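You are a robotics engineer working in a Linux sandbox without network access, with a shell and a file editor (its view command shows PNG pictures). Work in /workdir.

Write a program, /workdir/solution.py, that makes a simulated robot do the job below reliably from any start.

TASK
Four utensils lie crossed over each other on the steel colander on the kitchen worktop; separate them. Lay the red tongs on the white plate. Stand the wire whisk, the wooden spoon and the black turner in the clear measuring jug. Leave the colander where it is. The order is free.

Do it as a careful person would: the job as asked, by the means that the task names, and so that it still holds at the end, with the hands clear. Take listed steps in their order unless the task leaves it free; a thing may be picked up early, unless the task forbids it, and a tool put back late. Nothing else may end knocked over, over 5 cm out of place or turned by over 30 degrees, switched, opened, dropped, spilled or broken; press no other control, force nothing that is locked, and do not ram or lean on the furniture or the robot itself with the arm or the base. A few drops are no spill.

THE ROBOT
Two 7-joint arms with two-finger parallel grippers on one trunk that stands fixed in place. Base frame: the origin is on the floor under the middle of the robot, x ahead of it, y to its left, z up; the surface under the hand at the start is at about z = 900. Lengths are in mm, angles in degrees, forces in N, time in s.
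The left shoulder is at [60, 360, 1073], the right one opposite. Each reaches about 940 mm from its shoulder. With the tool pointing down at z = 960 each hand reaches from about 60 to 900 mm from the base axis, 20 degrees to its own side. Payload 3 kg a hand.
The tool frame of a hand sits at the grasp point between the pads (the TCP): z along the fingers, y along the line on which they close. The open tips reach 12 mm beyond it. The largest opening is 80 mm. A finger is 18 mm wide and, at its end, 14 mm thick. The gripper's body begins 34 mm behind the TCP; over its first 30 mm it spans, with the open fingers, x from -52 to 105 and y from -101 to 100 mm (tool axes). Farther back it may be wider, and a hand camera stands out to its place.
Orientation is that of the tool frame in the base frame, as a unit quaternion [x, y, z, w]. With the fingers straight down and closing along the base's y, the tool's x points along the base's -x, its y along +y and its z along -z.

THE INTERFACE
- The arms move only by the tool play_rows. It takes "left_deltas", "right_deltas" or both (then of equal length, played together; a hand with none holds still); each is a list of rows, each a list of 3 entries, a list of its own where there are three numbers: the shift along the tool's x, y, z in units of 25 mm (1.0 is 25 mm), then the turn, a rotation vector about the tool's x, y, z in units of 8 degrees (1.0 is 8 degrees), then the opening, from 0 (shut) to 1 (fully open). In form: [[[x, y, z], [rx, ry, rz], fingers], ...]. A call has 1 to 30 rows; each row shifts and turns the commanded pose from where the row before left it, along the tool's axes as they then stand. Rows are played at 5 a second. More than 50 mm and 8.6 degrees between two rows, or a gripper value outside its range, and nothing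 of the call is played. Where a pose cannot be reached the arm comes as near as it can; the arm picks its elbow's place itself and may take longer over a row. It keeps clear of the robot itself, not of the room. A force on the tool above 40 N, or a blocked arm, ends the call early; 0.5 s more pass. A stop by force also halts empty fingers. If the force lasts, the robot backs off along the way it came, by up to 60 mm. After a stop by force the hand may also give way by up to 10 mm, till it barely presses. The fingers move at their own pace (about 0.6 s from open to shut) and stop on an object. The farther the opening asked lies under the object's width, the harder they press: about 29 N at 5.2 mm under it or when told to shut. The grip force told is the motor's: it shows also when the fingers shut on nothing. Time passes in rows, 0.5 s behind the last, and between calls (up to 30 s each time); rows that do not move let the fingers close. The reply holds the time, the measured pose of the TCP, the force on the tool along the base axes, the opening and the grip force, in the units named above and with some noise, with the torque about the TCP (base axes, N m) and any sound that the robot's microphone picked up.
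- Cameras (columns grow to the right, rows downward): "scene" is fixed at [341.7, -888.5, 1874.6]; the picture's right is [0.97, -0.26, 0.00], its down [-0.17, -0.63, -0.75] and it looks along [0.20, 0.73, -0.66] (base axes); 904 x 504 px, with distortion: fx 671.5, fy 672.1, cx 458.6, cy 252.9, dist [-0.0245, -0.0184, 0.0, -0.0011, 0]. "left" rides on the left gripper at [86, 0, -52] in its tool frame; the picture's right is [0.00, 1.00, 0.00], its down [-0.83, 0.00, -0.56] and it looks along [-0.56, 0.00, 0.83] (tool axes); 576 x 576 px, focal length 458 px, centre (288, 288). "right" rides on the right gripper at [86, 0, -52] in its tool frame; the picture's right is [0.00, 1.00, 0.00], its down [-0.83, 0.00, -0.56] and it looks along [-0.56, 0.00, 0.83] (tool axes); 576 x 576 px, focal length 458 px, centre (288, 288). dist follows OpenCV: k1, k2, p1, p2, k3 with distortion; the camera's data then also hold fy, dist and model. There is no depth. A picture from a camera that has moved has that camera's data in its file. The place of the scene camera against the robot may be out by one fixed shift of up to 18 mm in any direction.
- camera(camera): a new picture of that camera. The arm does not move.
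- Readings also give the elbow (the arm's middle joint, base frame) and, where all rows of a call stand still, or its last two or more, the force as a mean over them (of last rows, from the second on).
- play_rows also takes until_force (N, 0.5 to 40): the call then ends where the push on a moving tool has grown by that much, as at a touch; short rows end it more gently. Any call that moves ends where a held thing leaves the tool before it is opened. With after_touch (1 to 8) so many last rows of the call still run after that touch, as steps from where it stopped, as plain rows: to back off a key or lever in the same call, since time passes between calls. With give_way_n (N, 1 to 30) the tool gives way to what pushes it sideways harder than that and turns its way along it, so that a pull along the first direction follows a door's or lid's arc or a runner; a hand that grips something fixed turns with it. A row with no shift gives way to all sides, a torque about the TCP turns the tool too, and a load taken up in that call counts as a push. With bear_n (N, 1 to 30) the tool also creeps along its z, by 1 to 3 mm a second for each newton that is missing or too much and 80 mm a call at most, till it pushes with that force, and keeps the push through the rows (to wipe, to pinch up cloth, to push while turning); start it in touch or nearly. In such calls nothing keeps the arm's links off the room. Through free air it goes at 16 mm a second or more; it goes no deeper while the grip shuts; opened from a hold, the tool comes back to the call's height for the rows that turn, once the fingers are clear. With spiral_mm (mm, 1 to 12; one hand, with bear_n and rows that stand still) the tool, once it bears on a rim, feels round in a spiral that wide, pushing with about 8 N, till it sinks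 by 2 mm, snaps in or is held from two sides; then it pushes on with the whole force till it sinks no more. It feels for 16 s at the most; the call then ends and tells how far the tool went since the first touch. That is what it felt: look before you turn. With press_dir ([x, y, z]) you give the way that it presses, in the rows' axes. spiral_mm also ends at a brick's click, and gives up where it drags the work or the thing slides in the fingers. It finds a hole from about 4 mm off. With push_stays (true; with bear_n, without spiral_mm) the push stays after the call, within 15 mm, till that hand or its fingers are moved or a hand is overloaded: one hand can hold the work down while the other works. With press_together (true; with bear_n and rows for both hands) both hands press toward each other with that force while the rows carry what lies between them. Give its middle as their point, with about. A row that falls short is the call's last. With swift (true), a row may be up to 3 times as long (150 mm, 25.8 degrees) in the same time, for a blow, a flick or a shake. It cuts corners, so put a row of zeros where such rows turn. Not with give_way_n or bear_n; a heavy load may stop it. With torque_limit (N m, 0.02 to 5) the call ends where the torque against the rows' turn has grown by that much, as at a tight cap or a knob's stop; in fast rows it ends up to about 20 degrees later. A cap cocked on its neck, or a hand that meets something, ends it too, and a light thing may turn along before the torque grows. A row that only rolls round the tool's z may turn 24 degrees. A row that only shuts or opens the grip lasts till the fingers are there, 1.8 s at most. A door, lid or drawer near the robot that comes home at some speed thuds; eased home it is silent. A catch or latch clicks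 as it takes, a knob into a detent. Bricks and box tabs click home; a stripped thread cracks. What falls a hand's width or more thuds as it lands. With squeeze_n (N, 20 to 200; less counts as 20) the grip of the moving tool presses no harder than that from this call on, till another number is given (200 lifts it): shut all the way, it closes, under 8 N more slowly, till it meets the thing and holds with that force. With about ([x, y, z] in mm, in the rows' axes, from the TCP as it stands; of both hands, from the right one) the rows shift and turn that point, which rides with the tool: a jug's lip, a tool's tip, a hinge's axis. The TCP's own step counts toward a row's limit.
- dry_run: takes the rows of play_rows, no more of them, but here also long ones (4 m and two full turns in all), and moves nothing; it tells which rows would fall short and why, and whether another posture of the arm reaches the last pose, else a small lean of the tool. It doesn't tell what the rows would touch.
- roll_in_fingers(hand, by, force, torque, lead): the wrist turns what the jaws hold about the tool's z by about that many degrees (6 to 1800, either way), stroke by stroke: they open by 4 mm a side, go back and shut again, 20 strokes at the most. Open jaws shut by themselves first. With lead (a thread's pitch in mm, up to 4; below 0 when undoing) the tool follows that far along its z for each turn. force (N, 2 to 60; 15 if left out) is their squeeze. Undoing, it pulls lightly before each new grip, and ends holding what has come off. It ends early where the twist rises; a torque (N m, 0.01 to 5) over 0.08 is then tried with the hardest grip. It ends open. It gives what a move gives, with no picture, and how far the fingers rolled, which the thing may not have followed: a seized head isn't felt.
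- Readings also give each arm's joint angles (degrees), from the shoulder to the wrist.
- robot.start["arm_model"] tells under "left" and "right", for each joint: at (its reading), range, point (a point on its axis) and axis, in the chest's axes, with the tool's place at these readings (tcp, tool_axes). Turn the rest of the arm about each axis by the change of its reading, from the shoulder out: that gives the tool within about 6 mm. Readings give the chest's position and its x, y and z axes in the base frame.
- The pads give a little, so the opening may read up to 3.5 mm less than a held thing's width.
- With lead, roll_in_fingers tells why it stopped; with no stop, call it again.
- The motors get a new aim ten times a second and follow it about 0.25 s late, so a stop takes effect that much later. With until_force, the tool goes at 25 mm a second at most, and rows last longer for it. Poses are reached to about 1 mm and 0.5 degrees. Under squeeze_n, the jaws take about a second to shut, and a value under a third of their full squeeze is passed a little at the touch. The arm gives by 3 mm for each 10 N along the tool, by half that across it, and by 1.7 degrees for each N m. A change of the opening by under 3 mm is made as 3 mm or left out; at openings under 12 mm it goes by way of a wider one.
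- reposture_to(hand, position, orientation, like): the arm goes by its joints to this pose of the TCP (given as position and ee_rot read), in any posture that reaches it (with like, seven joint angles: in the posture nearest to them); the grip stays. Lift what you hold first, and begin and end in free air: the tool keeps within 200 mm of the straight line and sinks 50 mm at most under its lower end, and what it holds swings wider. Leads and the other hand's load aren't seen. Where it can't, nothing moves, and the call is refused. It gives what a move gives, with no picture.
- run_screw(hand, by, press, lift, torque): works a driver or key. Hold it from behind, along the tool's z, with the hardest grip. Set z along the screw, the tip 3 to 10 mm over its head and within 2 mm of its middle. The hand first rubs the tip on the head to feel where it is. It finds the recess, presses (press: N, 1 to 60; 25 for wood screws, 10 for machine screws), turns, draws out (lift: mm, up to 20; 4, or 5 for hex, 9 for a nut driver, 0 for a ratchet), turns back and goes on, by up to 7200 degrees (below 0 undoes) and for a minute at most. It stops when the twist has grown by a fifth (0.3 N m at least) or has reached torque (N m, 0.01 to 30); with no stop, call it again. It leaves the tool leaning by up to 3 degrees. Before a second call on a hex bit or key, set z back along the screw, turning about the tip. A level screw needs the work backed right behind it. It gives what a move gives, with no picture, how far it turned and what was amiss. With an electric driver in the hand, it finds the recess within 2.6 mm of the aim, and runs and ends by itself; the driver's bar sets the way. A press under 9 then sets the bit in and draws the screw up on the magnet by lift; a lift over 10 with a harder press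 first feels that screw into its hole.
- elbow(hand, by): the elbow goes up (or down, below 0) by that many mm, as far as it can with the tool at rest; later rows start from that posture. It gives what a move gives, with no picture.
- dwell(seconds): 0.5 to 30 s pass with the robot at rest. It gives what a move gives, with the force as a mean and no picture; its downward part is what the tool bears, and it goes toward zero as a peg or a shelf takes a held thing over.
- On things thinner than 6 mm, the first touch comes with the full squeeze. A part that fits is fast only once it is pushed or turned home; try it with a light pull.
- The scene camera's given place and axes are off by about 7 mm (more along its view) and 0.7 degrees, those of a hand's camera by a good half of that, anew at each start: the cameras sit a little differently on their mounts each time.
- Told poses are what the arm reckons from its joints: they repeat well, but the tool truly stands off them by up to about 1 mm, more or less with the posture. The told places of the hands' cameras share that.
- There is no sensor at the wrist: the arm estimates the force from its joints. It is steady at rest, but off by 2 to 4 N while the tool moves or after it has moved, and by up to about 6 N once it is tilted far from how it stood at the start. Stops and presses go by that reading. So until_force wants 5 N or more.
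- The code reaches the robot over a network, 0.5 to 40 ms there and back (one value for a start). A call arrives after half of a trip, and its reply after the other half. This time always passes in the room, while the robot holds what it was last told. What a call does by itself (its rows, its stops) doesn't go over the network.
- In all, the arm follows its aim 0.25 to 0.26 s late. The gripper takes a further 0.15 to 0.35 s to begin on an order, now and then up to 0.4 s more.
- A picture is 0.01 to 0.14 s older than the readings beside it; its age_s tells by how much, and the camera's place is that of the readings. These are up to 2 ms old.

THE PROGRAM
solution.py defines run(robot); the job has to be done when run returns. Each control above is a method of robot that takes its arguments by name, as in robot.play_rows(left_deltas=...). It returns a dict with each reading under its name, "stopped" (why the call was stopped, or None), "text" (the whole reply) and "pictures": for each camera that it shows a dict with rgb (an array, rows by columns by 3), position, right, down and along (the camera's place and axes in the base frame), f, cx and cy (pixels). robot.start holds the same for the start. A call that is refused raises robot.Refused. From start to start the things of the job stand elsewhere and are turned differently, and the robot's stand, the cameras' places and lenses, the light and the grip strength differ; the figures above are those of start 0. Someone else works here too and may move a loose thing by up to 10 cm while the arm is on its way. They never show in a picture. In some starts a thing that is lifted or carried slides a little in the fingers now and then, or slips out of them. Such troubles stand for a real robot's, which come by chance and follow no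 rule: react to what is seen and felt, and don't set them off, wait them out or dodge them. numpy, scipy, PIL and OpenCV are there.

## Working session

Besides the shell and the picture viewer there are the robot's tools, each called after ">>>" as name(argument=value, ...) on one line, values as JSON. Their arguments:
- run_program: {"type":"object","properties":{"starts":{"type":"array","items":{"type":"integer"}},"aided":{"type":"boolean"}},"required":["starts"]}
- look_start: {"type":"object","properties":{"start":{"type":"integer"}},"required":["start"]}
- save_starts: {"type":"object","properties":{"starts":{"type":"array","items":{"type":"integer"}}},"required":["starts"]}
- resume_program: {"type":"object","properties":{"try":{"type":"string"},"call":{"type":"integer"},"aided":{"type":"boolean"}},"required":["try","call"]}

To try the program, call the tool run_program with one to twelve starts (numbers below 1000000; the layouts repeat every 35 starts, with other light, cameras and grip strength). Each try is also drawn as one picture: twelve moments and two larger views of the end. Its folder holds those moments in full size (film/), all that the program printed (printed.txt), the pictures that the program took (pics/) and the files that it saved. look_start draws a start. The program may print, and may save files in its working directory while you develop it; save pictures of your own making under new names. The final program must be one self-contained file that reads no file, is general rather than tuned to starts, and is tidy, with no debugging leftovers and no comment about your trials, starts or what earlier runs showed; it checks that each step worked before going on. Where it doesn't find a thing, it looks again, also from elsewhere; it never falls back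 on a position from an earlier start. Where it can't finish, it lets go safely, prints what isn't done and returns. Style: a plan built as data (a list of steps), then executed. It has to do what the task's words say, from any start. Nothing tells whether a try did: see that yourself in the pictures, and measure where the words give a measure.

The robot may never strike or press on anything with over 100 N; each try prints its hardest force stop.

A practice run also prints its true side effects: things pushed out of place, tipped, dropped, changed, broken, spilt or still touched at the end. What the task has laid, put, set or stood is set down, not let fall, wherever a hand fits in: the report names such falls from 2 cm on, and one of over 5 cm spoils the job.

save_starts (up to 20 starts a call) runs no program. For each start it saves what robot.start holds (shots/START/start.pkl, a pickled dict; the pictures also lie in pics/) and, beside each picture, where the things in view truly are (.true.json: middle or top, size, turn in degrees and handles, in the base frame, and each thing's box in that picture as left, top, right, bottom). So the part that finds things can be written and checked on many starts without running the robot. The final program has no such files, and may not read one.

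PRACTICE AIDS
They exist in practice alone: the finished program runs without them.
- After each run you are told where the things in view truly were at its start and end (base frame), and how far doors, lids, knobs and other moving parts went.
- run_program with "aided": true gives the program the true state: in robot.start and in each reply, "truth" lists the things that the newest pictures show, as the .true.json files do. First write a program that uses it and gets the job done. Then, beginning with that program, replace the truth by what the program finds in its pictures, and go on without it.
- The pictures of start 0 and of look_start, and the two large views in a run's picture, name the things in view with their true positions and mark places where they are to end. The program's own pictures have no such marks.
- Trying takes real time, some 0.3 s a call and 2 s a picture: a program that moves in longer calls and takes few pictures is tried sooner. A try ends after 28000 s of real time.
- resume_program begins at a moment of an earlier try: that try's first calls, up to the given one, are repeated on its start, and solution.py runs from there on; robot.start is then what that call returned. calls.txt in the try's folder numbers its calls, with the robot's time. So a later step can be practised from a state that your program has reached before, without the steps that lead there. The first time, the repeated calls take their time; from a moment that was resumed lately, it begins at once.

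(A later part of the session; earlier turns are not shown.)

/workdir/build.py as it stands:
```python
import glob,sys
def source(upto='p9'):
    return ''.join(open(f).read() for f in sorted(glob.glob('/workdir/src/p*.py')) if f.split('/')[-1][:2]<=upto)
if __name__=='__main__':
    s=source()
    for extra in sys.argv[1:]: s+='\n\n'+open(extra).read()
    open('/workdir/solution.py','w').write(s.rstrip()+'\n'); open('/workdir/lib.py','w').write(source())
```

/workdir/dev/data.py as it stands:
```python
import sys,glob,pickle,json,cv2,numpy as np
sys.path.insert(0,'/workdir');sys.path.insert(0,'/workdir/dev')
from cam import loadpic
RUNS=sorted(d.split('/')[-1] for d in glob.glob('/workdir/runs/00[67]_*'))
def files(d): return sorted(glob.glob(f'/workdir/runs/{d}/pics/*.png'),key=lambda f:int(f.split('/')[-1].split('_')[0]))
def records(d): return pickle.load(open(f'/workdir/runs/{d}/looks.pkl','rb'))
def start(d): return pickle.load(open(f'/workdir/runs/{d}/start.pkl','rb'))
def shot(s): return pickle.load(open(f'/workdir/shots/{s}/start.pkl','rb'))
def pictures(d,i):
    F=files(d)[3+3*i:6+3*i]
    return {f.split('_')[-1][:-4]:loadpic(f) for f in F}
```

```bash
cd /workdir && cat src/p5_rig.py src/p7_eyes.py
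```

```text
# ---------------------------------------------------------------------------------- driving the robot

class Rig:
    """The robot: its latest readings, and moves that report what went wrong."""

    def __init__(self, robot):
        self.robot, self.now = robot, robot.start
        self.arms = {hand: Arm(hand, robot.start) for hand in HANDS}
        self.asked = {hand: 80.0 for hand in HANDS}         # the opening that each hand is told to keep
        self.mounts = {}                                    # the pose of each camera on what carries it
        for name in CAMERAS:
            picture = robot.start["pictures"][name]
            axes = np.column_stack([picture["right"], picture["down"], picture["along"]])
            self.mounts[name] = inverse(self.carrier(name)) @ pose(picture["position"], axes)

    def joints(self, hand):
        return np.array(self.now[hand + "_joint angles"], float)

    def tool(self, hand):
        return pose(self.now[hand + "_position"], Rotation.from_quat(self.now[hand + "_ee_rot"]).as_matrix())

    def carrier(self, camera):
        return self.tool(camera) if camera in HANDS else pose()

    def camera(self, name):
        return self.carrier(name) @ self.mounts[name]

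    def width(self, hand):
        return self.now[hand + "_grip_width"]

    def body(self, hand, joints=None, opening=80.0, spare=25.0):
        """Balls round a whole arm, with some room to spare."""
        links, tool = self.arms[hand].balls(self.joints(hand) if joints is None else joints)
        balls = np.concatenate([np.column_stack([links, LINK_RADII]), placed(hand_balls(opening), tool)])
        return balls + [0, 0, 0, spare]

    def play(self, hand, rows, **options):
        for first in range(0, len(rows), 30):
            self.now = self.robot.play_rows(**{hand + "_deltas": rows[first:first + 30]}, **options)
            if self.now["stopped"]:
                break
        return self.now["stopped"]

    def glide(self, hand, target, speed=70.0, **options):
        """Move the tool in a straight line; gives the reason if it was stopped on the way."""
        start = self.tool(hand)
        shift = target[:3, 3] - start[:3, 3]
        twist = Rotation.from_matrix(start[:3, :3].T @ target[:3, :3]).as_rotvec()
        count = int(max(np.linalg.norm(shift) * 5 / speed, np.degrees(np.linalg.norm(twist)) / 5)) + 1
        rows = [[(Rotation.from_rotvec(-twist * i / count).apply(shift @ start[:3, :3]) / count / 25).tolist(),
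                 (np.degrees(twist) / count / 8).tolist(), self.asked[hand] / 80] for i in range(count)]
        return self.play(hand, rows, **options)

    def fingers(self, hand, *openings):
        self.asked[hand] = openings[-1]
        self.play(hand, [[[0, 0, 0], [0, 0, 0], w / 80] for w in (*openings, openings[-1])])

    def swing(self, hand, corners, stride):
        """Follow a joint path; gives the reason if it was stopped on the way."""
        for a, b in zip(corners, corners[1:]):
            for joints in np.linspace(a, b, int(joint_distance(a, b) / stride) + 2)[1:]:
                elbow, tool = self.arms[hand].frames(joints)[[3, 7]]
                self.now = self.robot.reposture_to(
                    hand=hand, position=tool[:3, 3].tolist(), like=joints.tolist(),
                    orientation=Rotation.from_matrix(tool[:3, :3]).as_quat().tolist())
                if self.now["stopped"]:
                    return self.now["stopped"]
                if np.linalg.norm(self.now[hand + "_elbow"] - elbow[:3, 3]) > 45:
                    raise Astray(f"the {hand} elbow went another way than planned")
        return None


def no_bias(_):
    return 0.0


class Match:
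    """Fits a shape to several views at once.  bias(poses) adds what is known beforehand to their evidence."""

    def __init__(self, shape, views, rng, blockers=np.zeros((0, 4)), kitchen=None):
        self.shape, self.rng = shape, rng
        self.views = [(view, view.cover(blockers, kitchen)) for view in views]

    def evidence(self, poses, tolerance):
        """The evidence of all views for each pose."""
        return in_batches(lambda some: sum(view.evidence(self.shape, some, tolerance, cover)[0].sum(1)
                                           for view, cover in self.views), poses, 1200)

    def around(self, at, size, count):
        """Poses scattered round at."""
        steps = self.rng.normal(size=at.shape[:-2] + (count, 6)) * self.shape.freedom * size
        steps[..., 0, :] = 0
        return at[..., None, :, :] @ nudges(steps, self.shape.middle)

    def search(self, poses, tolerance, keep, bias=no_bias):
        """Let the best of the poses improve step by step, ever fewer of them, till one is left."""
        poses, finest = poses[np.argsort(-self.evidence(poses, tolerance))[:keep]], tolerance / 4
        while len(poses) > 1:
            tried = self.around(poses, tolerance / 2, int(np.clip(2400 / len(poses), 16, 60)))
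            flat = tried.reshape(-1, 4, 4)
            scores = (self.evidence(flat, tolerance) + bias(flat)).reshape(len(poses), -1)
            best = np.argsort(-scores.max(1))[:int(0.55 * len(poses))]
            poses, tolerance = tried[best, scores.argmax(1)[best]], max(0.8 * tolerance, finest)
        return self.polish(poses[0], tolerance, bias)

    def polish(self, at, tolerance, bias):
        """The best pose close to at, turned any way round the shape's axis."""
        def rate(poses):
            return self.evidence(poses, tolerance) + bias(poses)

        if self.shape.freedom[3:] @ self.shape.axis:
            spun = at @ nudges(np.outer(np.arange(0, 360, 4), np.append([0, 0, 0], self.shape.axis)))
            at = spun[rate(spun).argmax()]
        for tolerance in (tolerance, 0.4 * tolerance):
            step = climb(lambda steps: rate(at @ nudges(steps, self.shape.middle)),
                         self.shape.freedom * tolerance, self.rng)
            at = at @ nudges(step, self.shape.middle)
        return at

    def finding(self, at, bias=no_bias):
        score, shown = sum(view.evidence(self.shape, at[None], 1.0, cover)[:, 0] for view, cover in self.views)
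        overall = score.sum() / (shown.sum() + 0.1)
        return Finding(at, score.sum() + np.sum(bias(at[None])), shown.sum(),
                       ((score + 0.1 * overall) / (shown + 0.1)).min())

    def find(self, poses, tolerance, keep, bias=no_bias):
        return self.finding(self.search(poses, tolerance, keep, bias), bias)


@dataclass
class Finding:
    at: np.ndarray
    score: float            # evidence and bias, to compare findings by
    shown: float            # how much of the outline the views show: 1 for all of it in one near view
    quality: float          # evidence for what is shown, on the outline's weaker side

    @property
    def certainty(self):
        return min(self.quality, self.score / (self.shown + 0.5))


# ---------------------------------------------------------------------------------- where things may be

def nearness(old, stations, weight):
    """A bias for poses whose stations (distance along the axis, leeway) stay where they were."""
    points, leeway = np.outer([s[0] for s in stations], [1, 0, 0]), np.array([s[1] for s in stations])

    def bias(poses):
        square = ((apply(poses, points) - apply(old, points)) ** 2).sum(-1)
        spin = 1 - poses[:, :3, 1] @ old[:3, 1]
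        return -weight * ((square / (square + leeway ** 2)).sum(-1) + np.minimum(8 * spin, 1.2))
    return bias


def pinched(tool, in_hand):
    """A bias for poses in which a held utensil has done no more than turn and slide between the pads."""
    def nearest(local):
        axis, origin = local[..., :3, 0], local[..., :3, 3]
        return origin - dot(origin, axis)[..., None] * axis

    def bias(poses):
        local = inverse(tool) @ poses
        off = (nearest(local) - nearest(in_hand) * [1, 0, 1]) / [8, 2.5, 8]
        return -0.02 * ((local[:, 1, 0] / 0.07) ** 2 + dot(off, off))
    return bias


def support(name, obstacles):
    """A bias for poses in which both halves of the utensil rest on something.

    A handle must not lie where the worktop's front edge, the hob's frame or another handle could pass for it.
    """
    balls = UTENSILS[name].balls
    halves = balls[balls[:, 0] < UTENSILS[name].balance], balls[balls[:, 0] >= UTENSILS[name].balance]

    def bias(poses):
        gaps = np.array([obstacles.gap_at(poses, half) for half in halves])
        x, y, z = apply(inverse(obstacles.kitchen) @ poses, np.outer((20, UTENSILS[name].balance), (1, 0, 0))).T
        mistaken = (x[1] < WORKTOP[0] + 18) | (np.abs(y - WORKTOP[1] + 11) < 10).all(0) | (gaps[0] < -11)
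        afloat = sum(weight * gaps ** 2 / (gaps ** 2 + size ** 2) for weight, size in ((0.08, 3), (0.15, 18)))
        return -afloat.sum(0) - (mistaken & (z[1] < TOP + 30))
    return bias


def spots_on_top(kitchen, count, rng):
    return apply(kitchen, rng.uniform((WORKTOP[0] + 25, -1100, 0), (-30, -30, 0), (count, 3)))


def spots_round(centre, radius, count, rng):
    return centre + radius * np.sqrt(rng.random((count, 1))) * heading(rng.uniform(0, 360, count))


def lying(name, middles, rng):
    """Poses of a utensil that lies about level, its middle at these points."""
    count, utensil = len(middles), UTENSILS[name]
    spin = rng.normal(0, 6, count) + 180 * (name == "turner") * (rng.random(count) < 0.2)
    rotation = turn("ZYX", rng.uniform(0, 360, count), rng.normal(-utensil.slope, 1.5, count), spin)
    return pose(middles, rotation) @ pose((-utensil.length / 2, 0, 0))


def leaning(name, centre, wall, reach, count, rng, upended=0.35):
    """Poses of a utensil that leans on a vessel's rim, one end resting within reach of its centre."""
    foot = spots_round(centre, reach, count, rng)
    foot[:, 2] = np.interp(np.hypot(*(foot - centre).T[:2]), *wall.T, right=TOP) + 7
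    axis = unit(centre + (wall[-1, 0] - 5) * heading(rng.uniform(0, 360, count)) + (wall[-1, 1] + 6) * UP - foot)
    head_down = rng.random((count, 1)) < upended
    foot, axis = foot + head_down * UTENSILS[name].length * axis, np.where(head_down, -axis, axis)
    return pose(foot, turn("ZYX", np.degrees(np.arctan2(axis[:, 1], axis[:, 0])), -np.degrees(np.arcsin(axis[:, 2])),
                           rng.uniform(0, 360, count)))


def propped(name, feet, rng):
    """Poses of a utensil with either end at these points, and the other held up by something."""
    count = len(feet)
    head_down = 180 * (rng.random(count) < 0.35)
    slanted = pose(feet, turn("ZY", rng.uniform(0, 360, count), -rng.uniform(10, 60, count)))
    return slanted @ pose(np.outer(head_down > 0, (UTENSILS[name].length, 0, 0)),
                          turn("ZX", head_down, rng.uniform(0, 360, count)))


def guesses(name, layout, rng):
    """Groups of poses that a thing may have, the likeliest group first."""
    if name in VESSELS:
        yield pose(spots_on_top(layout.kitchen, 30000, rng), turn("z", rng.uniform(0, 360, 30000)))
        return
    centres = {vessel: layout.things[vessel][:3, 3] for vessel in VESSELS if vessel in layout.things}
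    if "colander" in centres:
        heights = rng.uniform(1029, 1053, (40000, 1))
        yield lying(name, spots_round(centres["colander"], 135, len(heights), rng) + heights * UP, rng)
    if "jug" in centres:
        yield leaning(name, centres["jug"], JUG_WALL, JUG_FOOT - 6, 15000, rng)
    if "plate" in centres:
        yield np.concatenate([lying(name, spots_round(centres["plate"], 110, 20000, rng) + (PLATE_RIM + 10) * UP, rng),
                              leaning(name, centres["plate"], PLATE_WALL, 300, 15000, rng)])
    yield lying(name, spots_on_top(layout.kitchen, 120000, rng) + (TOP + 8 + 2.5 * UTENSILS[name].slope) * UP, rng)
    if "colander" in centres:
        yield np.concatenate([leaning(name, centres["colander"], COLANDER_WALL, reach, 40000, rng)
                              for reach in (110, 340)])
        yield propped(name, spots_round(centres["colander"], 380, 150000, rng) + (TOP + 8) * UP, rng)


def displaced(name, at, count, rng):
    """Poses of a thing that has been pushed a little way."""
    middle = apply(at, SHAPES[name].middle[None])[0] * [1, 1, 0]
    return pose(spots_round(middle, 115, count, rng), turn("z", rng.normal(0, 20, count))) @ shifted(at, -middle)


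def apart(name, one, other):
    """How far a thing's ends are in one pose from where they are in another."""
    ends = (0, UTENSILS[name].length if name in UTENSILS else 0)
    return np.linalg.norm(on_axis(one, *ends) - on_axis(other, *ends), axis=1).max()


def tidied(name, at):
    """A utensil's pose with z as far up as its symmetry allows, and at rest on the worktop if it all but is."""
    if name not in UTENSILS:
        return at
    if name == "whisk":
        at = at @ pose(rotation=turn("x", np.degrees(np.arctan2(-at[2, 1], at[2, 2]))))
    elif name != "turner" and at[2, 2] < 0:
        at = at @ pose(rotation=turn("x", 180))
    balance = np.array([UTENSILS[name].balance, 0, 0])
    roll, pitch = grid(np.arange(-12, 13, 3) * (name != "whisk"), np.arange(-3, 3.1, 0.25))
    rocked = at @ nudges(np.column_stack([np.zeros((len(roll), 3)), roll, pitch, 0 * roll]), balance)
    rested = resting(name, rocked, TOP)
    lowest = rested[apply(rested, balance[None])[:, 0, 2].argmin()]
    return lowest if apart(name, at, lowest) < 9 else at


# ---------------------------------------------------------------------------------- the eyes

LOOKING_ORDER = ("colander", "plate", "jug", "spoon", "turner", "tongs", "whisk")     # what bears others comes first
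GOOD_QUALITY = {"kitchen": 0.15, "colander": 0.15, "plate": 0.35, "jug": 0.16,
                "spoon": 0.18, "turner": 0.13, "tongs": 0.16, "whisk": 0.26}
COLANDER_SHELL = np.array([(*r * heading(way)[:2], z, 13)
                           for r, z in ((60, 925), (80, 945), (93, 968), (101, 990), (104, 1010))
                           for way in np.arange(0.0, 360, 11)])


def outweighs(name, new, old):
    """Whether the views speak so clearly for a new finding that it replaces an older or likelier one."""
    return new.score - old.score > GOOD_QUALITY[name] * (1 + new.shown - old.shown)


def either_way(name, match, found, bias):
    """The finding, or a better one with the utensil end for end."""
    if name not in UTENSILS:
        return found
    turned = found.at @ pose((UTENSILS[name].length, 0, 0), turn("z", 180))
    slid = turned @ pose(np.outer(np.arange(-60, 61, 20), (1, 0, 0)))
    other = match.find(match.around(slid, 10, 400).reshape(-1, 4, 4), 6, 30, bias)
    return other if other.score > 1.05 * found.score else found


class Eyes:
    """Keeps the layout up to date with what the cameras show."""

    def __init__(self, rig, layout):
        self.rig, self.layout = rig, layout
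        self.rng = np.random.default_rng(0)
        self.views = []
        self.seen = set()           # the things that the latest views bear out
        self.missed = set()         # those that they would show, but do not
        self.set_down = set()       # the utensils whose place is known from setting them down
        self.carried = {}           # the pose of a utensil that is in a hand
        for hand in HANDS:
            self.calibrate(hand, View(hand, rig.robot.start["pictures"][hand], rig.camera(hand)))

    def calibrate(self, hand, view):
        """Find where a hand's camera really sits from how it shows the open fingers."""
        match = Match(PADS, [view], self.rng)
        pads = match.find(match.around(self.rig.tool(hand), 6, 20000), 0.8, 60)
        if pads.quality > 0.2:
            self.rig.mounts[hand] = inverse(pads.at) @ view.camera

    def add_views(self, cameras=CAMERAS):
        robot = np.concatenate([self.rig.body(hand, opening=self.rig.width(hand), spare=0) for hand in HANDS])
        self.views += [View(name, self.rig.robot.camera(camera=name)["pictures"][name], self.rig.camera(name), robot)
                       for name in cameras]

    def renew_views(self):
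        self.views, self.carried = [], {}
        self.seen.clear()
        self.missed.clear()
        self.add_views()

    def match(self, name, views=None, shape=None):
        """A match for the thing that takes no account of what other things hide."""
        blockers = [np.zeros((0, 4))]
        for other, at in {**self.layout.things, **self.carried}.items():
            if other != name and other in UTENSILS:
                blockers.append(placed(UTENSILS[other].balls, at))
            elif other != name and other == "colander":
                blockers.append(placed(COLANDER_SHELL, at))
        return Match(shape or SHAPES[name], views or self.views, self.rng, np.concatenate(blockers),
                     None if name == "kitchen" else self.layout.kitchen)

    def bias(self, name):
        if name not in UTENSILS:
            return no_bias
        return support(name, surroundings(self.layout, LOOKING_ORDER[LOOKING_ORDER.index(name):]))

    def find_kitchen(self):
        """Find the worktop before the robot, and with it how the scene camera really stands; gives whether it did."""
        count, near = 60000, self.match("kitchen", [view for view in self.views if view.name in HANDS])
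        stands = pose(self.rng.uniform((-1450, -900, 0), (-750, 300, 0), (count, 3)),
                      turn("z", self.rng.uniform(-70, 70, count)))
        rough = self.match("kitchen").search(inverse(stands), 24, 300)
        found = near.find(near.around(rough, 14, 4000), 8, 60)
        if found.score > GOOD_QUALITY["kitchen"]:
            self.layout.kitchen = found.at
            for tolerance in (16, 8, 4):
                self.align("scene", tolerance)
        return self.layout.kitchen is not None

    def align(self, camera, tolerance):
        """Correct a camera's mount till its views show the known things where they are."""
        views = [view for view in self.views if view.name == camera]
        known = [(self.match(name, [view]), view.camera, at)
                 for name, at in {"kitchen": self.layout.kitchen, **self.layout.things}.items() for view in views]
        if camera in HANDS:
            fixed, spread = PADS.middle, np.array([0, 0, 0, 0.1, 0.1, 0.1])
        else:
            fixed = apply(self.layout.kitchen, SHAPES["kitchen"].middle[None])[0]
            spread = np.array([1, 1, 1.5, 0.06, 0.06, 0.06])
        pivot = apply(inverse(self.rig.mounts[camera]), fixed[None])[0]

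        def rate(steps):
            back = inverse(nudges(steps * spread * tolerance, pivot))
            return (sum(match.evidence(eye @ back @ inverse(eye) @ at, tolerance) for match, eye, at in known)
                    - 0.005 * dot(steps, steps))

        change = nudges(climb(rate, np.ones(6), self.rng, 8, 100) * spread * tolerance, pivot)
        self.rig.mounts[camera] = self.rig.mounts[camera] @ change
        for view in views:
            view.camera = view.camera @ change

    def adjust(self):
        """Make cameras and things agree, by turns."""
        for tolerance in (5, 3.5, 2.5, 2):
            for camera in CAMERAS:
                self.align(camera, tolerance)
            self.layout.kitchen = self.match("kitchen").polish(self.layout.kitchen, tolerance, no_bias)
            for name, at in self.layout.things.items():
                self.layout.things[name] = tidied(name, self.match(name).polish(at, tolerance, self.bias(name)))

    def update(self, names=LOOKING_ORDER):
        """Go over these things anew: forget what is plainly gone, and seek what is unknown or shows only faintly.

        What is still seen where it was set down is not sought elsewhere.
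        """
        for name in sorted(names, key=LOOKING_ORDER.index):
            found = self.follow(name) if name in self.layout.things else None
            if found and name in self.missed:
                del self.layout.things[name]
            if name not in self.layout.things:
                self.seek(name, None)
            elif found.shown > 0.6 and name not in self.set_down & self.seen:
                self.seek(name, found)

    def follow(self, name):
        """Find a thing about where it was; if it shows faintly there or has moved, a little way round as well."""
        old, good = self.layout.things[name], GOOD_QUALITY[name]
        match, bias = self.match(name), self.bias(name)
        stay = nearness(old, [(0, 5), (UTENSILS[name].length if name in UTENSILS else 0, 5)], 0.04)
        found = near = match.find(match.around(old, 4, 600), 4, 8, lambda poses: stay(poses) + bias(poses))
        if (near.quality < 1.6 * good or apart(name, old, near.at) > 12) and near.shown > 0.15:
            poses = [displaced(name, old, 6000, self.rng), match.around(old, 25, 6000)]
            if name in UTENSILS and old[2, 0] > 0.5 and "jug" in self.layout.things:
                poses.append(leaning(name, self.layout.things["jug"][:3, 3], JUG_WALL, JUG_FOOT - 6, 8000, self.rng, 0))
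            wide = match.find(np.concatenate(poses), 7, 60, bias)
            enough = 0.8 if name in UTENSILS else 0.45
            if outweighs(name, wide, near) and wide.certainty > good and wide.shown > enough:
                found = wide
        self.seen.discard(name)
        self.missed.discard(name)
        if found.quality > 0.7 * good:
            self.seen.add(name)
            before, after = match.evidence(np.array([old, found.at]), 4)
            refines = found.shown > 0.7 and apart(name, old, found.at) < 6
            if refines or before < min(0.3 + 0.6 * found.shown, 0.75) * after:
                self.layout.things[name] = tidied(name, found.at)
        elif found.quality < good / 2 and found.shown > 0.6:
            self.missed.add(name)
        return found

    def seek(self, name, known):
        """Find a thing wherever it may be, unless a known finding is beyond doubt; then see which way round it is."""
        match, bias, good, best = self.match(name), self.bias(name), GOOD_QUALITY[name], known
        glimpse = 1.2 if name in UTENSILS else 0        # seen so little, any long edge could pass for a utensil
        for group in guesses(name, self.layout, self.rng):
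            if best and best.certainty > 1.3 * good and best.shown > glimpse:
                break
            found = match.find(group, 8, 200, bias)
            if not best or outweighs(name, found, best):
                best = found
        best = either_way(name, match, best, bias)
        if best.certainty > good and best.shown > glimpse and (not known or outweighs(name, best, known)):
            self.layout.things[name] = tidied(name, best.at)
            self.seen.add(name)
            self.missed.discard(name)
            self.set_down.discard(name)

    def follow_all(self):
        for name in LOOKING_ORDER:
            if name in self.layout.things:
                self.follow(name)

    def find_in_hand(self, hand, name, old):
        """The pose of a held utensil in the tool frame, and whether the views leave no doubt of it."""
        views = [view for view in self.views if (view.name, name) != (hand, "whisk")]    # close up, wires are a maze
        match, tool = self.match(name, views, HELD_SHAPES[name]), self.rig.tool(hand)
        stay = nearness(tool @ old, [(inverse(old)[0, 3], 4), (0, 15), (UTENSILS[name].length, 15)], 0.04)
        pinch = pinched(tool, old)
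        steps = self.rng.normal(size=(12000, 6)) * (12, 1, 5, 3, 35, 3) * self.rng.random((12000, 1)) ** 0.6
        found = match.find(tool @ nudges(steps) @ old, 5, 100, lambda poses: stay(poses) + pinch(poses))
        new = realigned(old, inverse(tool) @ found.at) if found.quality > 0.85 * GOOD_QUALITY[name] else old
        self.carried = {name: tool @ new}
        return new, found.quality > 1.25 * GOOD_QUALITY[name] and found.shown > 0.5 and apart(name, old, new) < 15
```

```bash
cd /workdir && cat dev/crowd.py /tmp/why.py dev/feas.py dev/first.py dev/sub.py; ls runs 2>/dev/null | tail -5; ls
```

```text
# crowd.py make | run a b : third utensil into a crowded jug, from a spare spot
import sys,time,copy,os;sys.path.insert(0,'/workdir/dev')
from feas import *
if sys.argv[1]=='make':
    pairs=[]
    for d in sorted(glob.glob('/workdir/runs/02*/trace.pkl')):
        SS=[s for s in pickle.load(open(d,'rb'))['states'] if s['step']=='choose_route']
        for s in SS[::-1]:
            T=s['layout']['things']
            if 'jug' not in T: continue
            inj=[n for n in ('whisk','spoon','turner') if n in T and T[n][2,0]>0.7 and np.hypot(*(T[n]-T['jug'])[:2,3])<60]
            if len(inj)==2: pairs.append({n:shifted(T[n],-T['jug'][:3,3]) for n in inj});break
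    L0=pickle.load(open('/tmp/L14.pkl','rb'));rng=np.random.default_rng(0);cases=[]
    for k in range(14):
        L=copy.deepcopy(L0)
        for n in ('whisk','turner'): L.things[n]=L.things[n]@nudges(rng.normal(size=6)*(3,4,4,0,2,2),np.array([150,0,0.]))
        L.things['jug']=shifted(L.things['jug'],rng.normal(size=3)*(2,2,0))
        if k in (4,11): cases.append((34,'spoon',L))
    for k in range(70):
        s=k%35;L=lay(s)
        if len(L.things)<7: continue
        for n in UTENSILS: del L.things[n]
        P=pairs[rng.integers(len(pairs))];R=pose(L.things['jug'][:3,3],turn('z',rng.uniform(-70,70)))
        for n in P: L.things[n]=R@P[n]@nudges(rng.normal(size=6)*(2,2,2,0,1,1),np.array([150,0,0.]))
        n=({'whisk','spoon','turner'}-set(P)).pop();arms={h:Arm(h,shot(s)) for h in HANDS}
        sp=spare_places(n,L,arms.values());i=np.argsort(sp.cost)[rng.integers(20)];L.things[n]=tidied(n,resting(n,sp.poses[i],TOP));cases.append((s,n,L))
    pickle.dump(cases,open('/tmp/crowd.pkl','wb'));print(len(pairs),len(cases))
else:
    cases=pickle.load(open('/tmp/crowd.pkl','rb'))
    for k in eval(sys.argv[2]):
        if k>=len(cases): break
        s,n,L=cases[k];arms={h:Arm(h,shot(s)) for h in HANDS};t=time.time()
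        G=goal_places(n,L,arms,[],*map(int,sys.argv[3:]));R=transfers(arms,n,L,G,999,())
        r=R[0] if R else None
        ways=[int(lean_way(L.things['jug'],L.things[o])) for o in ('whisk','spoon','turner') if o!=n]
        print(k,s,n[:2],ways,len(G.cost),f'{G.cost.min(initial=99):.1f}','NONE' if not r or r.places.where!='jug' else f"{desc(r.pick)} {r.place.cost:.1f} way {lean_way(L.things['jug'],r.place.at):.0f}",f'{time.time()-t:.0f}s',flush=True)
import sys,time,copy,os;sys.path.insert(0,'/workdir/dev')
from feas import *
cases=pickle.load(open('/tmp/crowd.pkl','rb'))
for k in map(int,sys.argv[1:]):
    s,n,L=cases[k];arms={h:Arm(h,shot(s)) for h in HANDS};jug=L.things['jug']
    print('==',k,s,n,'jug',jug[:2,3],'col',L.things['colander'][:2,3],[(o,(on_axis(L.things[o],0,140,UTENSILS[o].length)-jug[:3,3])[:,:2].round().ravel()) for o in ('whisk','spoon','turner') if o!=n])
    G=goal_places(n,L,arms,[]);w=np.round(lean_way(jug,G.poses)/30)*30;print(dict(zip(*map(lambda a:a.tolist(),np.unique(w,return_counts=True)))))
    ob=surroundings(L,(n,))
    picks=[v for arm in arms.values() for v in pick_options(arm,n,L.things[n],ob,40,STANDING_GRIP)]
    print(len(picks),*[desc(v) for v in picks[:40]])
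    tot=np.zeros(4,int)
    for v in picks:
        arm=arms[v.hand];tools=G.poses@inverse(v.grasp.in_hand);outward=unit((tools[:,:3,3]-arm.shoulder)*[1,1,0]);wrist=backed(tools,TOOL_LENGTH)[:,:3,3]
        ch=np.flatnonzero((tools[:,2,2]<0.2)&(dot(tools[:,:3,2],outward)>-0.6)&(np.linalg.norm(wrist-arm.shoulder,axis=1)<810));a=len(ch)
        ch=ch[ob.gap(wrist[ch,None],55)>LINK_MARGIN];b=len(ch)
        gap=np.full(len(ch),FAR)
        for back,up in ((0,0),(.5,0),(1,0),(0,.2),(0,.4),(0,.7),(0,1)):
            gap=np.minimum(gap,ob.gap_at(shifted(backed(tools[ch],back*APPROACH),up*G.rises[ch]),hand_balls(v.grasp.opening))-4*(back+up>0))
        ch=ch[gap>3];some=tools[ch]
        idx=work_postures(arm,some,shifted(some,G.rises[ch]),backed(some,APPROACH),ob,np.concatenate([HAND_BALLS,held_balls(n,v.grasp.in_hand)]))[0]
        tot+=(a,b,len(ch),len(set(idx)))
        if len(idx): print('  ok',desc(v),len(set(idx)))
    print(tot)
# feas.py starts... : offline routes for whole layouts from the truth
import sys,time;sys.path.insert(0,'/workdir/dev')
from st import *
from truth import things,true_kitchen,fill
def lay(s): return fill(Layout(true_kitchen(s,pose,turn)),things(s),pose,turn)
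if __name__=='__main__':
  for s in map(int,sys.argv[1:]):
    L=lay(s);arms={h:Arm(h,shot(s)) for h in HANDS};row=[];t=time.time();left=['tongs','whisk','spoon','turner']
    if len(L.things)<7: print(s,'incomplete',list(L.things));continue
    for n in list(left):
        left.remove(n);G=goal_places(n,L,arms,left);R=transfers(arms,n,L,G,G.cost.min(initial=FAR)+REGRASP_COST,())
        if G.bars: row.append(f'{n} BARS {G.bars}')
        if not R: row.append(n[:2]+' NONE');del L.things[n];continue
        r=R[0];row.append(f"{n[:2]} {desc(r.pick)}>{r.places.where[:2]}{r.place.cost:.1f}"+(f"/{np.hypot(*r.place.rise[:2]):.0f}" if r.places.where=='jug' else ''))
        if r.places.where=='jug': L.things[n]=settled(n,L.things['jug'],lean_way(L.things['jug'],r.place.at))
        else: del L.things[n]
    print(s,*row,f'{time.time()-t:.0f}s',sep=' | ',flush=True)
# first.py start [run] : offline find_vessels on the first pictures
import sys,time;sys.path.insert(0,'/workdir/dev')
from feas import *
from cam import loadpic
class Still:
    class Refused(Exception): pass
    def __init__(s,st,run=None): s.start=shot(st);s.run=run
    def camera(s,camera):
        if s.run: return {'pictures':{camera:loadpic(glob.glob(f'/workdir/runs/{s.run}/pics/00[123]_{camera}.png')[0])}}
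        return s.start
def first(s,run=None):
    j=Job(Still(s,run));j.eyes.renew_views();j.eyes.find_kitchen();j.eyes.update(VESSELS);return j
if __name__=='__main__':
    s=int(sys.argv[1]);j=first(s,sys.argv[2] if len(sys.argv)>2 else None);T=lay(s%35)
    ang=lambda a:np.degrees(np.arctan2(a[1,0],a[0,0])).round(1)
    print('kitchen',j.layout.kitchen[:3,3],ang(j.layout.kitchen),'true',T.kitchen[:3,3],ang(T.kitchen))
    for n in VESSELS:
        a=j.layout.things.get(n);f=a is not None and j.eyes.match(n).finding(a);g=j.eyes.match(n).find(j.eyes.match(n).around(T.things[n],4,500),4,8)
        print(n,None if a is None else (a[:3,3],ang(a),round(f.quality,2),round(f.shown,2),round(f.score,2)),'true',T.things[n][:3,3],ang(T.things[n]),round(g.quality,2),round(g.shown,2),round(g.score,2))
def sub(p,*pairs):
    s=open(p).read()
    for a,b in pairs:
        assert a in s,(p,a)
        s=s.replace(a,b)
    open(p,'w').write(s)
027_start1014
027_start1037
029_start1013
030_start1013
031_start1013
__pycache__
build.py
dev
digest.py
lib.py
mont.py
o1.txt
o2.txt
pics
runs
shots
showlooks.py
solution.py
src
start0
t1.py
t2.py
t3.py
t4.py
t5.py
t6.py
tab.py
tab2.py
v
```

```bash
cd /workdir && export OMP_NUM_THREADS=1 OPENBLAS_NUM_THREADS=1 && cp -r src /tmp/src_v12 && python3 build.py && (python3 dev/feas.py $(seq 0 2 34) > /tmp/feas_a0.txt 2>&1 & python3 dev/feas.py $(seq 1 2 33) > /tmp/feas_a1.txt 2>&1; wait); sort -n /tmp/feas_a0.txt /tmp/feas_a1.txt; cat dev/st.py | head -40
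```

```text
0 | to r165p30r-10:1.1>pl1.3 | wh l190p0r-20:0.8>ju2.3/29 | sp l181p-20r20:0.2>ju4.2/14 | tu l201p-30r0:0.5>ju3.4/22 | 30s
1 | to r165p-10r0:0.2>pl0.6 | wh r250p0r30:4.0>ju2.1/28 | sp r201p10r10:1.7>ju5.4/14 | tu r151p10r0:0.0>sp2.6 | 32s
2 | to r185p-30r0:0.8>pl0.5 | wh r241p-20r0:2.4>ju2.0/29 | sp r201p-20r10:0.8>ju5.5/24 | tu r201p-40r20s28:4.6>ju4.0/14 | 18s
3 | to r165p-30r0:0.5>pl1.4 | wh r251p-30r50:3.5>ju2.3/28 | sp r180p10r30:1.0>ju6.1/14 | tu r181p10r40:3.1>ju6.6/8 | 20s
4 | to NONE | wh l240p0r-20:2.0>ju2.1/28 | sp l191p-30r10:0.4>ju4.0/14 | tu r181p-40r0:0.5>ju4.5/13 | 20s
5 | to r165p-20r0:0.2>pl0.5 | wh r240p-10r10:2.2>ju2.0/28 | sp r201p0r10:0.3>ju4.6/14 | tu r181p0r20:1.3>ju3.7/12 | 25s
6 | to r174p20r-30:5.2>sp1.7 | wh r240p-10r-20:2.2>ju2.1/29 | sp r201p-30r0:0.5>ju5.0/24 | tu r201p-20r-10:0.6>ju3.8/13 | 29s
7 | to r165p-10r0:0.2>pl0.6 | wh r250p0r30:2.6>ju2.1/28 | sp r201p0r20:1.3>ju3.9/14 | tu l181p10r0:0.2>ju3.9/12 | 36s
8 | to l75p20r0:0.5>pl1.5 | wh r251p-30r50:3.3>ju2.1/28 | sp r181p10r10:0.1>ju6.0/13 | tu r181p10r10:0.6>ju6.1/12 | 28s
9 | to l95p0r0:0.3>pl0.7 | wh r230p0r20:1.8>ju2.3/26 | sp r201p10r0:1.4>ju6.6/13 | tu r201p10r10:1.1>ju6.4/13 | 33s
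10 | to r175p-10r0:0.3>pl0.9 | wh r251p-30r50:3.3>ju2.1/28 | sp r181p10r10:0.1>ju6.0/13 | tu r181p10r10:0.6>ju6.1/12 | 28s
11 | to l165p-10r0:0.2>pl0.5 | wh r250p0r40:2.7>ju2.3/29 | sp r201p10r20:0.5>ju5.4/14 | tu l181p10r0:0.2>ju5.7/12 | 38s
12 | to r85p20r-20:2.0>pl2.4 | wh l250p-10r-20:2.4>ju2.3/29 | sp l201p-20r-10:0.5>ju3.3/24 | tu l201p-30r0:1.0>ju3.7/13 | 29s
13 | to r165p-30r0:0.4>pl2.3 | wh r251p-30r50:3.3>ju2.1/28 | sp r181p10r10:0.1>ju6.0/13 | tu r181p10r10:0.6>ju6.1/12 | 26s
14 | to r155p10r0:0.1>pl0.4 | wh r249p20r20:3.2>ju1.9/29 | sp r181p-10r20:0.9>ju4.2/14 | tu l181p10r0:0.2>ju6.1/12 | 35s
15 | to r165p-10r0:0.2>pl0.6 | wh r251p-30r40:5.7>ju2.0/29 | sp r201p10r20:0.7>ju5.7/11 | tu r181p10r10:0.6>ju5.4/12 | 27s
16 | to r165p-10r0:0.2>pl0.6 | wh r251p-30r40:4.1>ju2.0/28 | sp r201p10r20:0.7>ju5.7/10 | tu r181p10r10:0.6>ju4.5/12 | 27s
17 | to r165p-10r0:0.2>pl0.6 | wh r249p20r20:3.2>ju1.9/29 | sp r201p0r20:1.6>ju3.7/14 | tu l181p10r-10:0.5>ju4.9/14 | 33s
18 | to l95p-30r0:0.5>pl0.8 | wh l240p-10r-20:2.2>ju2.1/28 | sp l181p-20r10:0.2>ju3.9/14 | tu l181p-20r10:1.0>ju4.3/14 | 24s
19 | to l65p10r10:0.7>pl5.2 | wh r251p-30r50:3.3>ju2.0/28 | sp r181p10r10:0.1>ju6.1/13 | tu r181p10r0:0.3>ju4.6/12 | 28s
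20 | to r155p20r0:0.2>pl0.8 | wh r249p20r30:3.0>ju2.3/28 | sp r201p0r10:2.4>ju4.8/13 | tu r201p10r10:0.8>ju5.7/13 | 31s
21 | to l165p-30r0:0.4>pl0.8 | wh l251p-30r10:2.6>ju2.1/29 | sp r201p-30r0:0.5>ju3.3/24 | tu r201p-40r20:1.5>ju3.8/13 | 25s
22 | to l185p-30r0:0.7>pl0.8 | whisk BARS ('turner',) | wh r251p-30r0:2.5>ju2.2/29 | spoon BARS ('turner',) | sp r201p-30r10:1.0>ju8.9/24 | tu r203p-40r30s28:6.5>ju3.9/13 | 19s
23 | to r165p-10r0:0.2>pl0.7 | wh r251p-30r50:3.3>ju2.0/28 | sp r201p0r20:1.4>ju3.6/14 | tu l181p10r0:0.2>ju3.9/12 | 32s
24 | to r165p-20r0:0.3>pl0.3 | wh r240p-10r0:2.0>ju1.9/29 | sp r201p0r10:0.4>ju4.2/24 | tu r181p-40r0:0.5>ju4.3/13 | 30s
25 | to r75p30r-20:1.7>pl2.3 | wh l251p-20r-30:2.7>ju1.9/29 | sp r201p-30r0:0.6>ju4.8/24 | tu r191p-30r0:0.8>ju4.6/14 | 23s
26 | to r155p10r0:0.1>pl0.4 | wh r249p20r20:3.2>ju2.0/29 | sp r182p-10r30:1.6>ju3.6/10 | tu r181p10r0:0.2>ju5.4/10 | 32s
27 | to r75p30r0:0.8>pl0.9 | wh l28p0r-30:1.6>sp5.0 | sp NONE | tu l201p-30r-10:0.7>ju1.6/30 | 19s
28 | to r165p-30r10:0.6>pl1.1 | wh r230p10r30:2.2>ju2.2/29 | sp r171p20r20:0.2>sp2.6 | tu r181p10r40:3.3>ju5.1/7 | 24s
29 | to r165p-30r10:1.1>pl1.3 | wh NONE | sp r161p30r0:0.2>sp2.1 | tu r151p30r0:0.2>sp2.0 | 21s
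30 | to r165p-30r10:0.6>pl1.0 | wh NONE | sp r181p30r0:0.2>sp2.5 | tu r151p20r0:0.3>sp2.0 | 26s
31 | to r155p20r0:0.2>pl0.6 | wh r249p20r20:3.2>ju1.9/29 | sp r201p0r20:1.6>ju3.7/14 | tu l181p10r-10:0.5>ju4.9/14 | 32s
32 | to r165p-10r0:0.2>pl0.6 | wh r250p0r30:3.3>ju2.2/29 | sp r201p0r20:1.4>ju3.8/14 | tu r201p10r10:0.9>ju6.5/12 | 32s
33 | to l95p-30r10:0.7>pl0.9 | wh r230p10r30:2.1>ju2.1/28 | sp r181p-10r20:0.9>ju4.0/13 | tu l181p30r0:0.3>sp1.5 | 29s
34 | to r95p10r0:0.2>pl0.5 | wh r28p20r-30:1.7>sp4.2 | sp NONE | tu r201p0r-20:1.0>ju1.5/28 | 25s
import sys;sys.path.insert(0,'/workdir/dev')
from data import *
import lib
from lib import *
np.set_printoptions(precision=1,suppress=True,linewidth=170)
def build(x):
    if type(x) is dict and x.get('_type')=='Grasp': x.setdefault('met',x['in_hand']);x.setdefault('skew',0)
    if type(x) is dict and x.get('_type')=='Visit': x.setdefault('rise',100*UP)
    if type(x) is dict and x.get('_type')=='Places' and 'rise' in x: x['rises']=x.pop('rise')
    if type(x) is dict and '_type' in x: return getattr(lib,x['_type'])(**{k:build(v) for k,v in x.items() if k!='_type'})
    return {k:build(v) for k,v in x.items()} if type(x) is dict else [build(v) for v in x] if type(x) is list else x
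class Rob:
    class Refused(Exception): pass
    def __init__(s,d): s.start=start(d)
def job_at(d,call,step=None):
    S=[s for s in pickle.load(open(f'/workdir/runs/{d}/trace.pkl','rb'))['states'] if s['call']==call and step in (None,s['step'])][0];S=build(S)
    cal=Eyes.calibrate;Eyes.calibrate=lambda *a:None;j=Job(Rob(d));Eyes.calibrate=cal
    j.layout.kitchen=S['layout'].kitchen;j.layout.things.update(S['layout'].things);j.rig.now=S['now'];j.rig.mounts=S['mounts'];j.route=S['route'];j.held=S['held'];j.in_hand=S.get('in_hand');return j
def desc(v):
    g = inverse(v.grasp.in_hand); z = g[:3, 2]
    return f"{v.hand[0]}{g[0,3]:.0f}p{np.degrees(np.arcsin(z[0])):.0f}r{np.degrees(np.arctan2(z[1],-z[2])):.0f}{'s%d' % v.grasp.skew if v.grasp.skew else ''}:{v.cost:.1f}"
```

```bash
cd /workdir && ls -t /tmp/*.py | head -12; cat $(ls -t /tmp/*.py | sed -n 2,4p); cat dev/spy.py | head -70
```

```text
/tmp/why.py
/tmp/wh.py
/tmp/t13b.py
/tmp/t13.py
/tmp/tools.py
/tmp/t14b.py
/tmp/t14.py
/tmp/h4.py
/tmp/h3.py
/tmp/h2.py
/tmp/h1.py
/tmp/e.py
import sys,time,re;sys.path.insert(0,'/workdir/dev')
from st import *
import os
rows=[]
for d in sorted(glob.glob('/workdir/runs/0[12]*/trace.pkl')):
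    run=d.split('/')[-2]
    try: SS=pickle.load(open(d,'rb'))['states']
    except Exception as e: continue
    log=open(os.path.dirname(d)+'/log.txt').read()
    for k,s in enumerate(SS):
        if s['step']=='put' and s['args'][0]=='whisk' and SS[k-1]['step']=='lift' and s.get('in_hand') is not None:
            try: S=build(s)
            except Exception: continue
            r=S['route'];h=r.pick.hand;T=pose(S['now'][h+'_position'],Rotation.from_quat(S['now'][h+'_ee_rot']).as_matrix())
            if r.pick.at[2,3]<1000: continue
            sw=angle_between(S['in_hand'][:3,0],r.pick.grasp.in_hand[:3,0]);gap=surroundings(S['layout']).gap_at(T@S['in_hand'],UTENSILS['whisk'].balls)
            end=next((x['call'] for x in SS[k+1:] if x['step'] not in('choose_place',)),9999)
            mv=[m[1] for m in re.findall(r'#(\d+) t\d+ \w+ moved (\w+)',log) if SS[k-1]['call']<int(m[0])<=end and m[1]!='whisk']
            rows.append((r.pick.grasp.along,f"{run[:3]}:{run.split('start')[1]:5} {desc(r.pick):18} {r.places.where[:3]} rise {T[2,3]-r.pick.tool[2,3]:4.0f} swing {sw:3.0f} gap {gap:3.0f} {' '.join(sorted(set(mv)))}"))
for _,r in sorted(rows): print(r)
import sys,time;sys.path.insert(0,'/workdir/dev')
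from feas import *
L=lay(1013%35);S=shot(1013);arm=Arm('right',S);ob=surroundings(L)
print(arm.low,arm.high)
def info(q):
    q=np.array(q,float);links,T=arm.balls(q[None])
    elbow, wrist = (links[:, np.argmax(LINK_OF_BALL == link)] - arm.shoulder for link in (3, 5))
    across = unit(np.cross(wrist, UP))
    roll = np.degrees(np.arctan2(np.abs(dot(elbow, across)), dot(elbow, np.cross(across, unit(wrist)))))
    print(q.round(),T[0,:3,3].round(),'roll',roll,'dz',(wrist-elbow)[:,2],'room',elbow_room(arm,links),'gap',full_gap(arm,q[None],ob,hand_balls(60)))
q19=[-43.7, 47.5, 64.4, 86.2, 35.9, 63.2, -139.8];q20=[-42.8, 63.0, 77.2, 74.1, 18.2, 67.9, -169.8];q21=[-7.5, 33.4, 38.4, 75.1, 17.0, 60.0, -183.5]
for q in (q19,q20,q21): info(q)
for t in np.linspace(0,1.5,10): info(np.array(q20)+t*(np.array(q21)-q20))
for v in pick_options(arm,'tongs',L.things['tongs'],surroundings(L,('tongs',)))[:6]: print(desc(v));info(v.entry)
print()
q=2*np.array(q20)-q19;info(q);T=arm.tool(q);print(T[:3,:3].round(2))
i,Q=arm.postures(T[None],step=4.,slack=0)
for j in Q:
    if abs(j[0])<100: info(j)
import sys,time;sys.path.insert(0,'/workdir/dev')
from feas import *
from cam import loadpic,proj
L=lay(1013%35);S=shot(1013);arm=Arm('right',S)
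p=S['pictures']['right'];M=inverse(pose(S['right_position'],Rotation.from_quat(S['right_ee_rot']).as_matrix()))@pose(p['position'],np.column_stack([p['right'],p['down'],p['along']]))
p=loadpic('/workdir/runs/027_start1013/pics/029_right.png');T=pose(p['position'],np.column_stack([p['right'],p['down'],p['along']]))@inverse(M)
i,q=arm.postures(T[None],step=8.,slack=2)
ob=surroundings(L)
for j in q:
    links,_=arm.balls(j);g=np.array([ob.gap(l[None],r) for l,r in zip(links,LINK_RADII)]);g[LINK_OF_BALL<2]=99
    print(j.round(),'elbow',arm.frames(j)[3,:3,3].round(),'gap',g.min().round(),LINK_OF_BALL[g.argmin()],links[g.argmin()].round())
print(ob.gap_at(T,hand_balls(60)))
import sys, time, pickle, json, copy
exec(open('/workdir/dev/truth.py').read())
np.set_printoptions(precision=0, suppress=True, linewidth=170)
SHORT = {**NAMES, 'colander': 'colander', 'measuring jug': 'jug', 'dinner plate': 'plate'}
LOG = open('log.txt', 'w')
def log(*a): print(*a, file=LOG, flush=True)
def tl(r):
    t = r.get('truth') or []
    return {x['name']: x for x in (t if isinstance(t, list) else t['things']) if x['name'] in SHORT}
def desc(v):
    g = inverse(v.grasp.in_hand); z = g[:3, 2]
    return f"{v.hand[0]}{g[0,3]:.0f}p{np.degrees(np.arcsin(z[0])):.0f}r{np.degrees(np.arctan2(z[1],-z[2])):.0f}{'s%d' % v.grasp.skew if v.grasp.skew else ''}:{v.cost:.1f}"

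class Spy:
    """Wraps the robot: logs calls and what the truth says has moved."""
    def __init__(self, robot):
        self._r, self.start, self.Refused = robot, robot.start, robot.Refused
        self.T, self.shown, self.n, self.job, self.now, self.inhand = tl(robot.start), {}, 0, None, robot.start, None
        self.shown = dict(self.T)
    def __getattr__(self, name):
        def call(**kw):
            self.n += 1
            try: r = getattr(self._r, name)(**kw)
            except self.Refused as e:
                log(f'  #{self.n} REFUSED', e, kw.get('hand'), np.array(kw.get('like', [])), *[np.array(self.now[h + '_joint angles']) for h in HANDS]); raise
            if 'left_position' in r: self.now = r
            if r.get('stopped'): log(f'  #{self.n} STOPPED', r['stopped'])
            if 'microphone' in r['text'] or 'sound' in r['text']: log(f'  #{self.n} SOUND', [l for l in r['text'].split('\n') if 'sound' in l or 'microphone' in l])
            self.fresh = tl(r); self.T.update(self.fresh)
            held = self.job and self.job.held
            for k, t in self.fresh.items():
                if SHORT[k] == held:
                    h = self.job.route.place.hand
                    tool = pose(self.now[h + '_position'], Rotation.from_quat(self.now[h + '_ee_rot']).as_matrix())
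                    p = apply(inverse(tool), np.array([t['handles'][0], t['centre']]))
                    if self.inhand is None or np.abs(p - self.inhand).max() > 3:
                        log(f'  #{self.n} t{self.now["time"]:.0f} inhand {held}', p.ravel(), 'w', self.now[h + '_grip_width']); self.inhand = p
                    self.shown[k] = t
                elif k not in self.shown or np.abs(np.subtract(t['centre'], self.shown[k]['centre'])).max() > 2.5:
                    log(f'  #{self.n} t{self.now["time"]:.0f} {name} moved {SHORT[k]}', self.shown.get(k, {}).get('centre'), '->', t['centre'], 'z', t['foot_top_z'], 'yaw', t['yaw'],
                        'tcp', *[np.array(self.now[h + '_position']) for h in HANDS]); self.shown[k] = t
            if not held: self.inhand = None
            return r
        return call


MARK = {'whisk': 61, 'spoon': 90, 'turner': 58, 'tongs': 129}
EVENTS, FOUND, NPIC = [], {}, [0]
def shape_name(shape): return next((n for n, s in SHAPES.items() if s is shape), next((n for n, s in HELD_SHAPES.items() if s is shape), 'pads'))
_find, _view, _add = Match.find, View.__init__, Eyes.add_views
def find(self, *a, **k):
    f = _find(self, *a, **k); FOUND.setdefault(shape_name(self.shape), []).append(f); return f
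Match.find = find
def add_views(self, cameras=CAMERAS):
    _add(self, cameras)
    for v in self.views[-len(cameras):]: v.index = NPIC[0]; NPIC[0] += 1
Eyes.add_views = add_views
def err(n, at, tr):
    if n in VESSELS:
        dy = (np.degrees(np.arctan2(*(inverse(tr) @ at)[[1, 0], 0])) + 90) % (360 if n == 'jug' else 180) - 90
        return np.linalg.norm((at - tr)[:3, 3]), 0 if n == 'plate' else dy
    L = UTENSILS[n].length; o = {'tongs': 6, 'whisk': 4}.get(n, 0)
    return tuple(np.linalg.norm(on_axis(at, 0, L) - on_axis(tr, o, L + o), axis=1))
def spy_eyes(method):
    inner = getattr(Eyes, method)
    def outer(self, *a, **k):
        spy = self.rig.robot; FOUND.clear(); before = dict(self.layout.things); t0 = time.process_time()
        out = inner(self, *a, **k)
        est = dict(self.layout.things); truth = fill(Layout(), spy.T, pose, turn).things
        if method == 'find_in_hand': est[a[1]] = self.rig.tool(a[0]) @ out[0]
```

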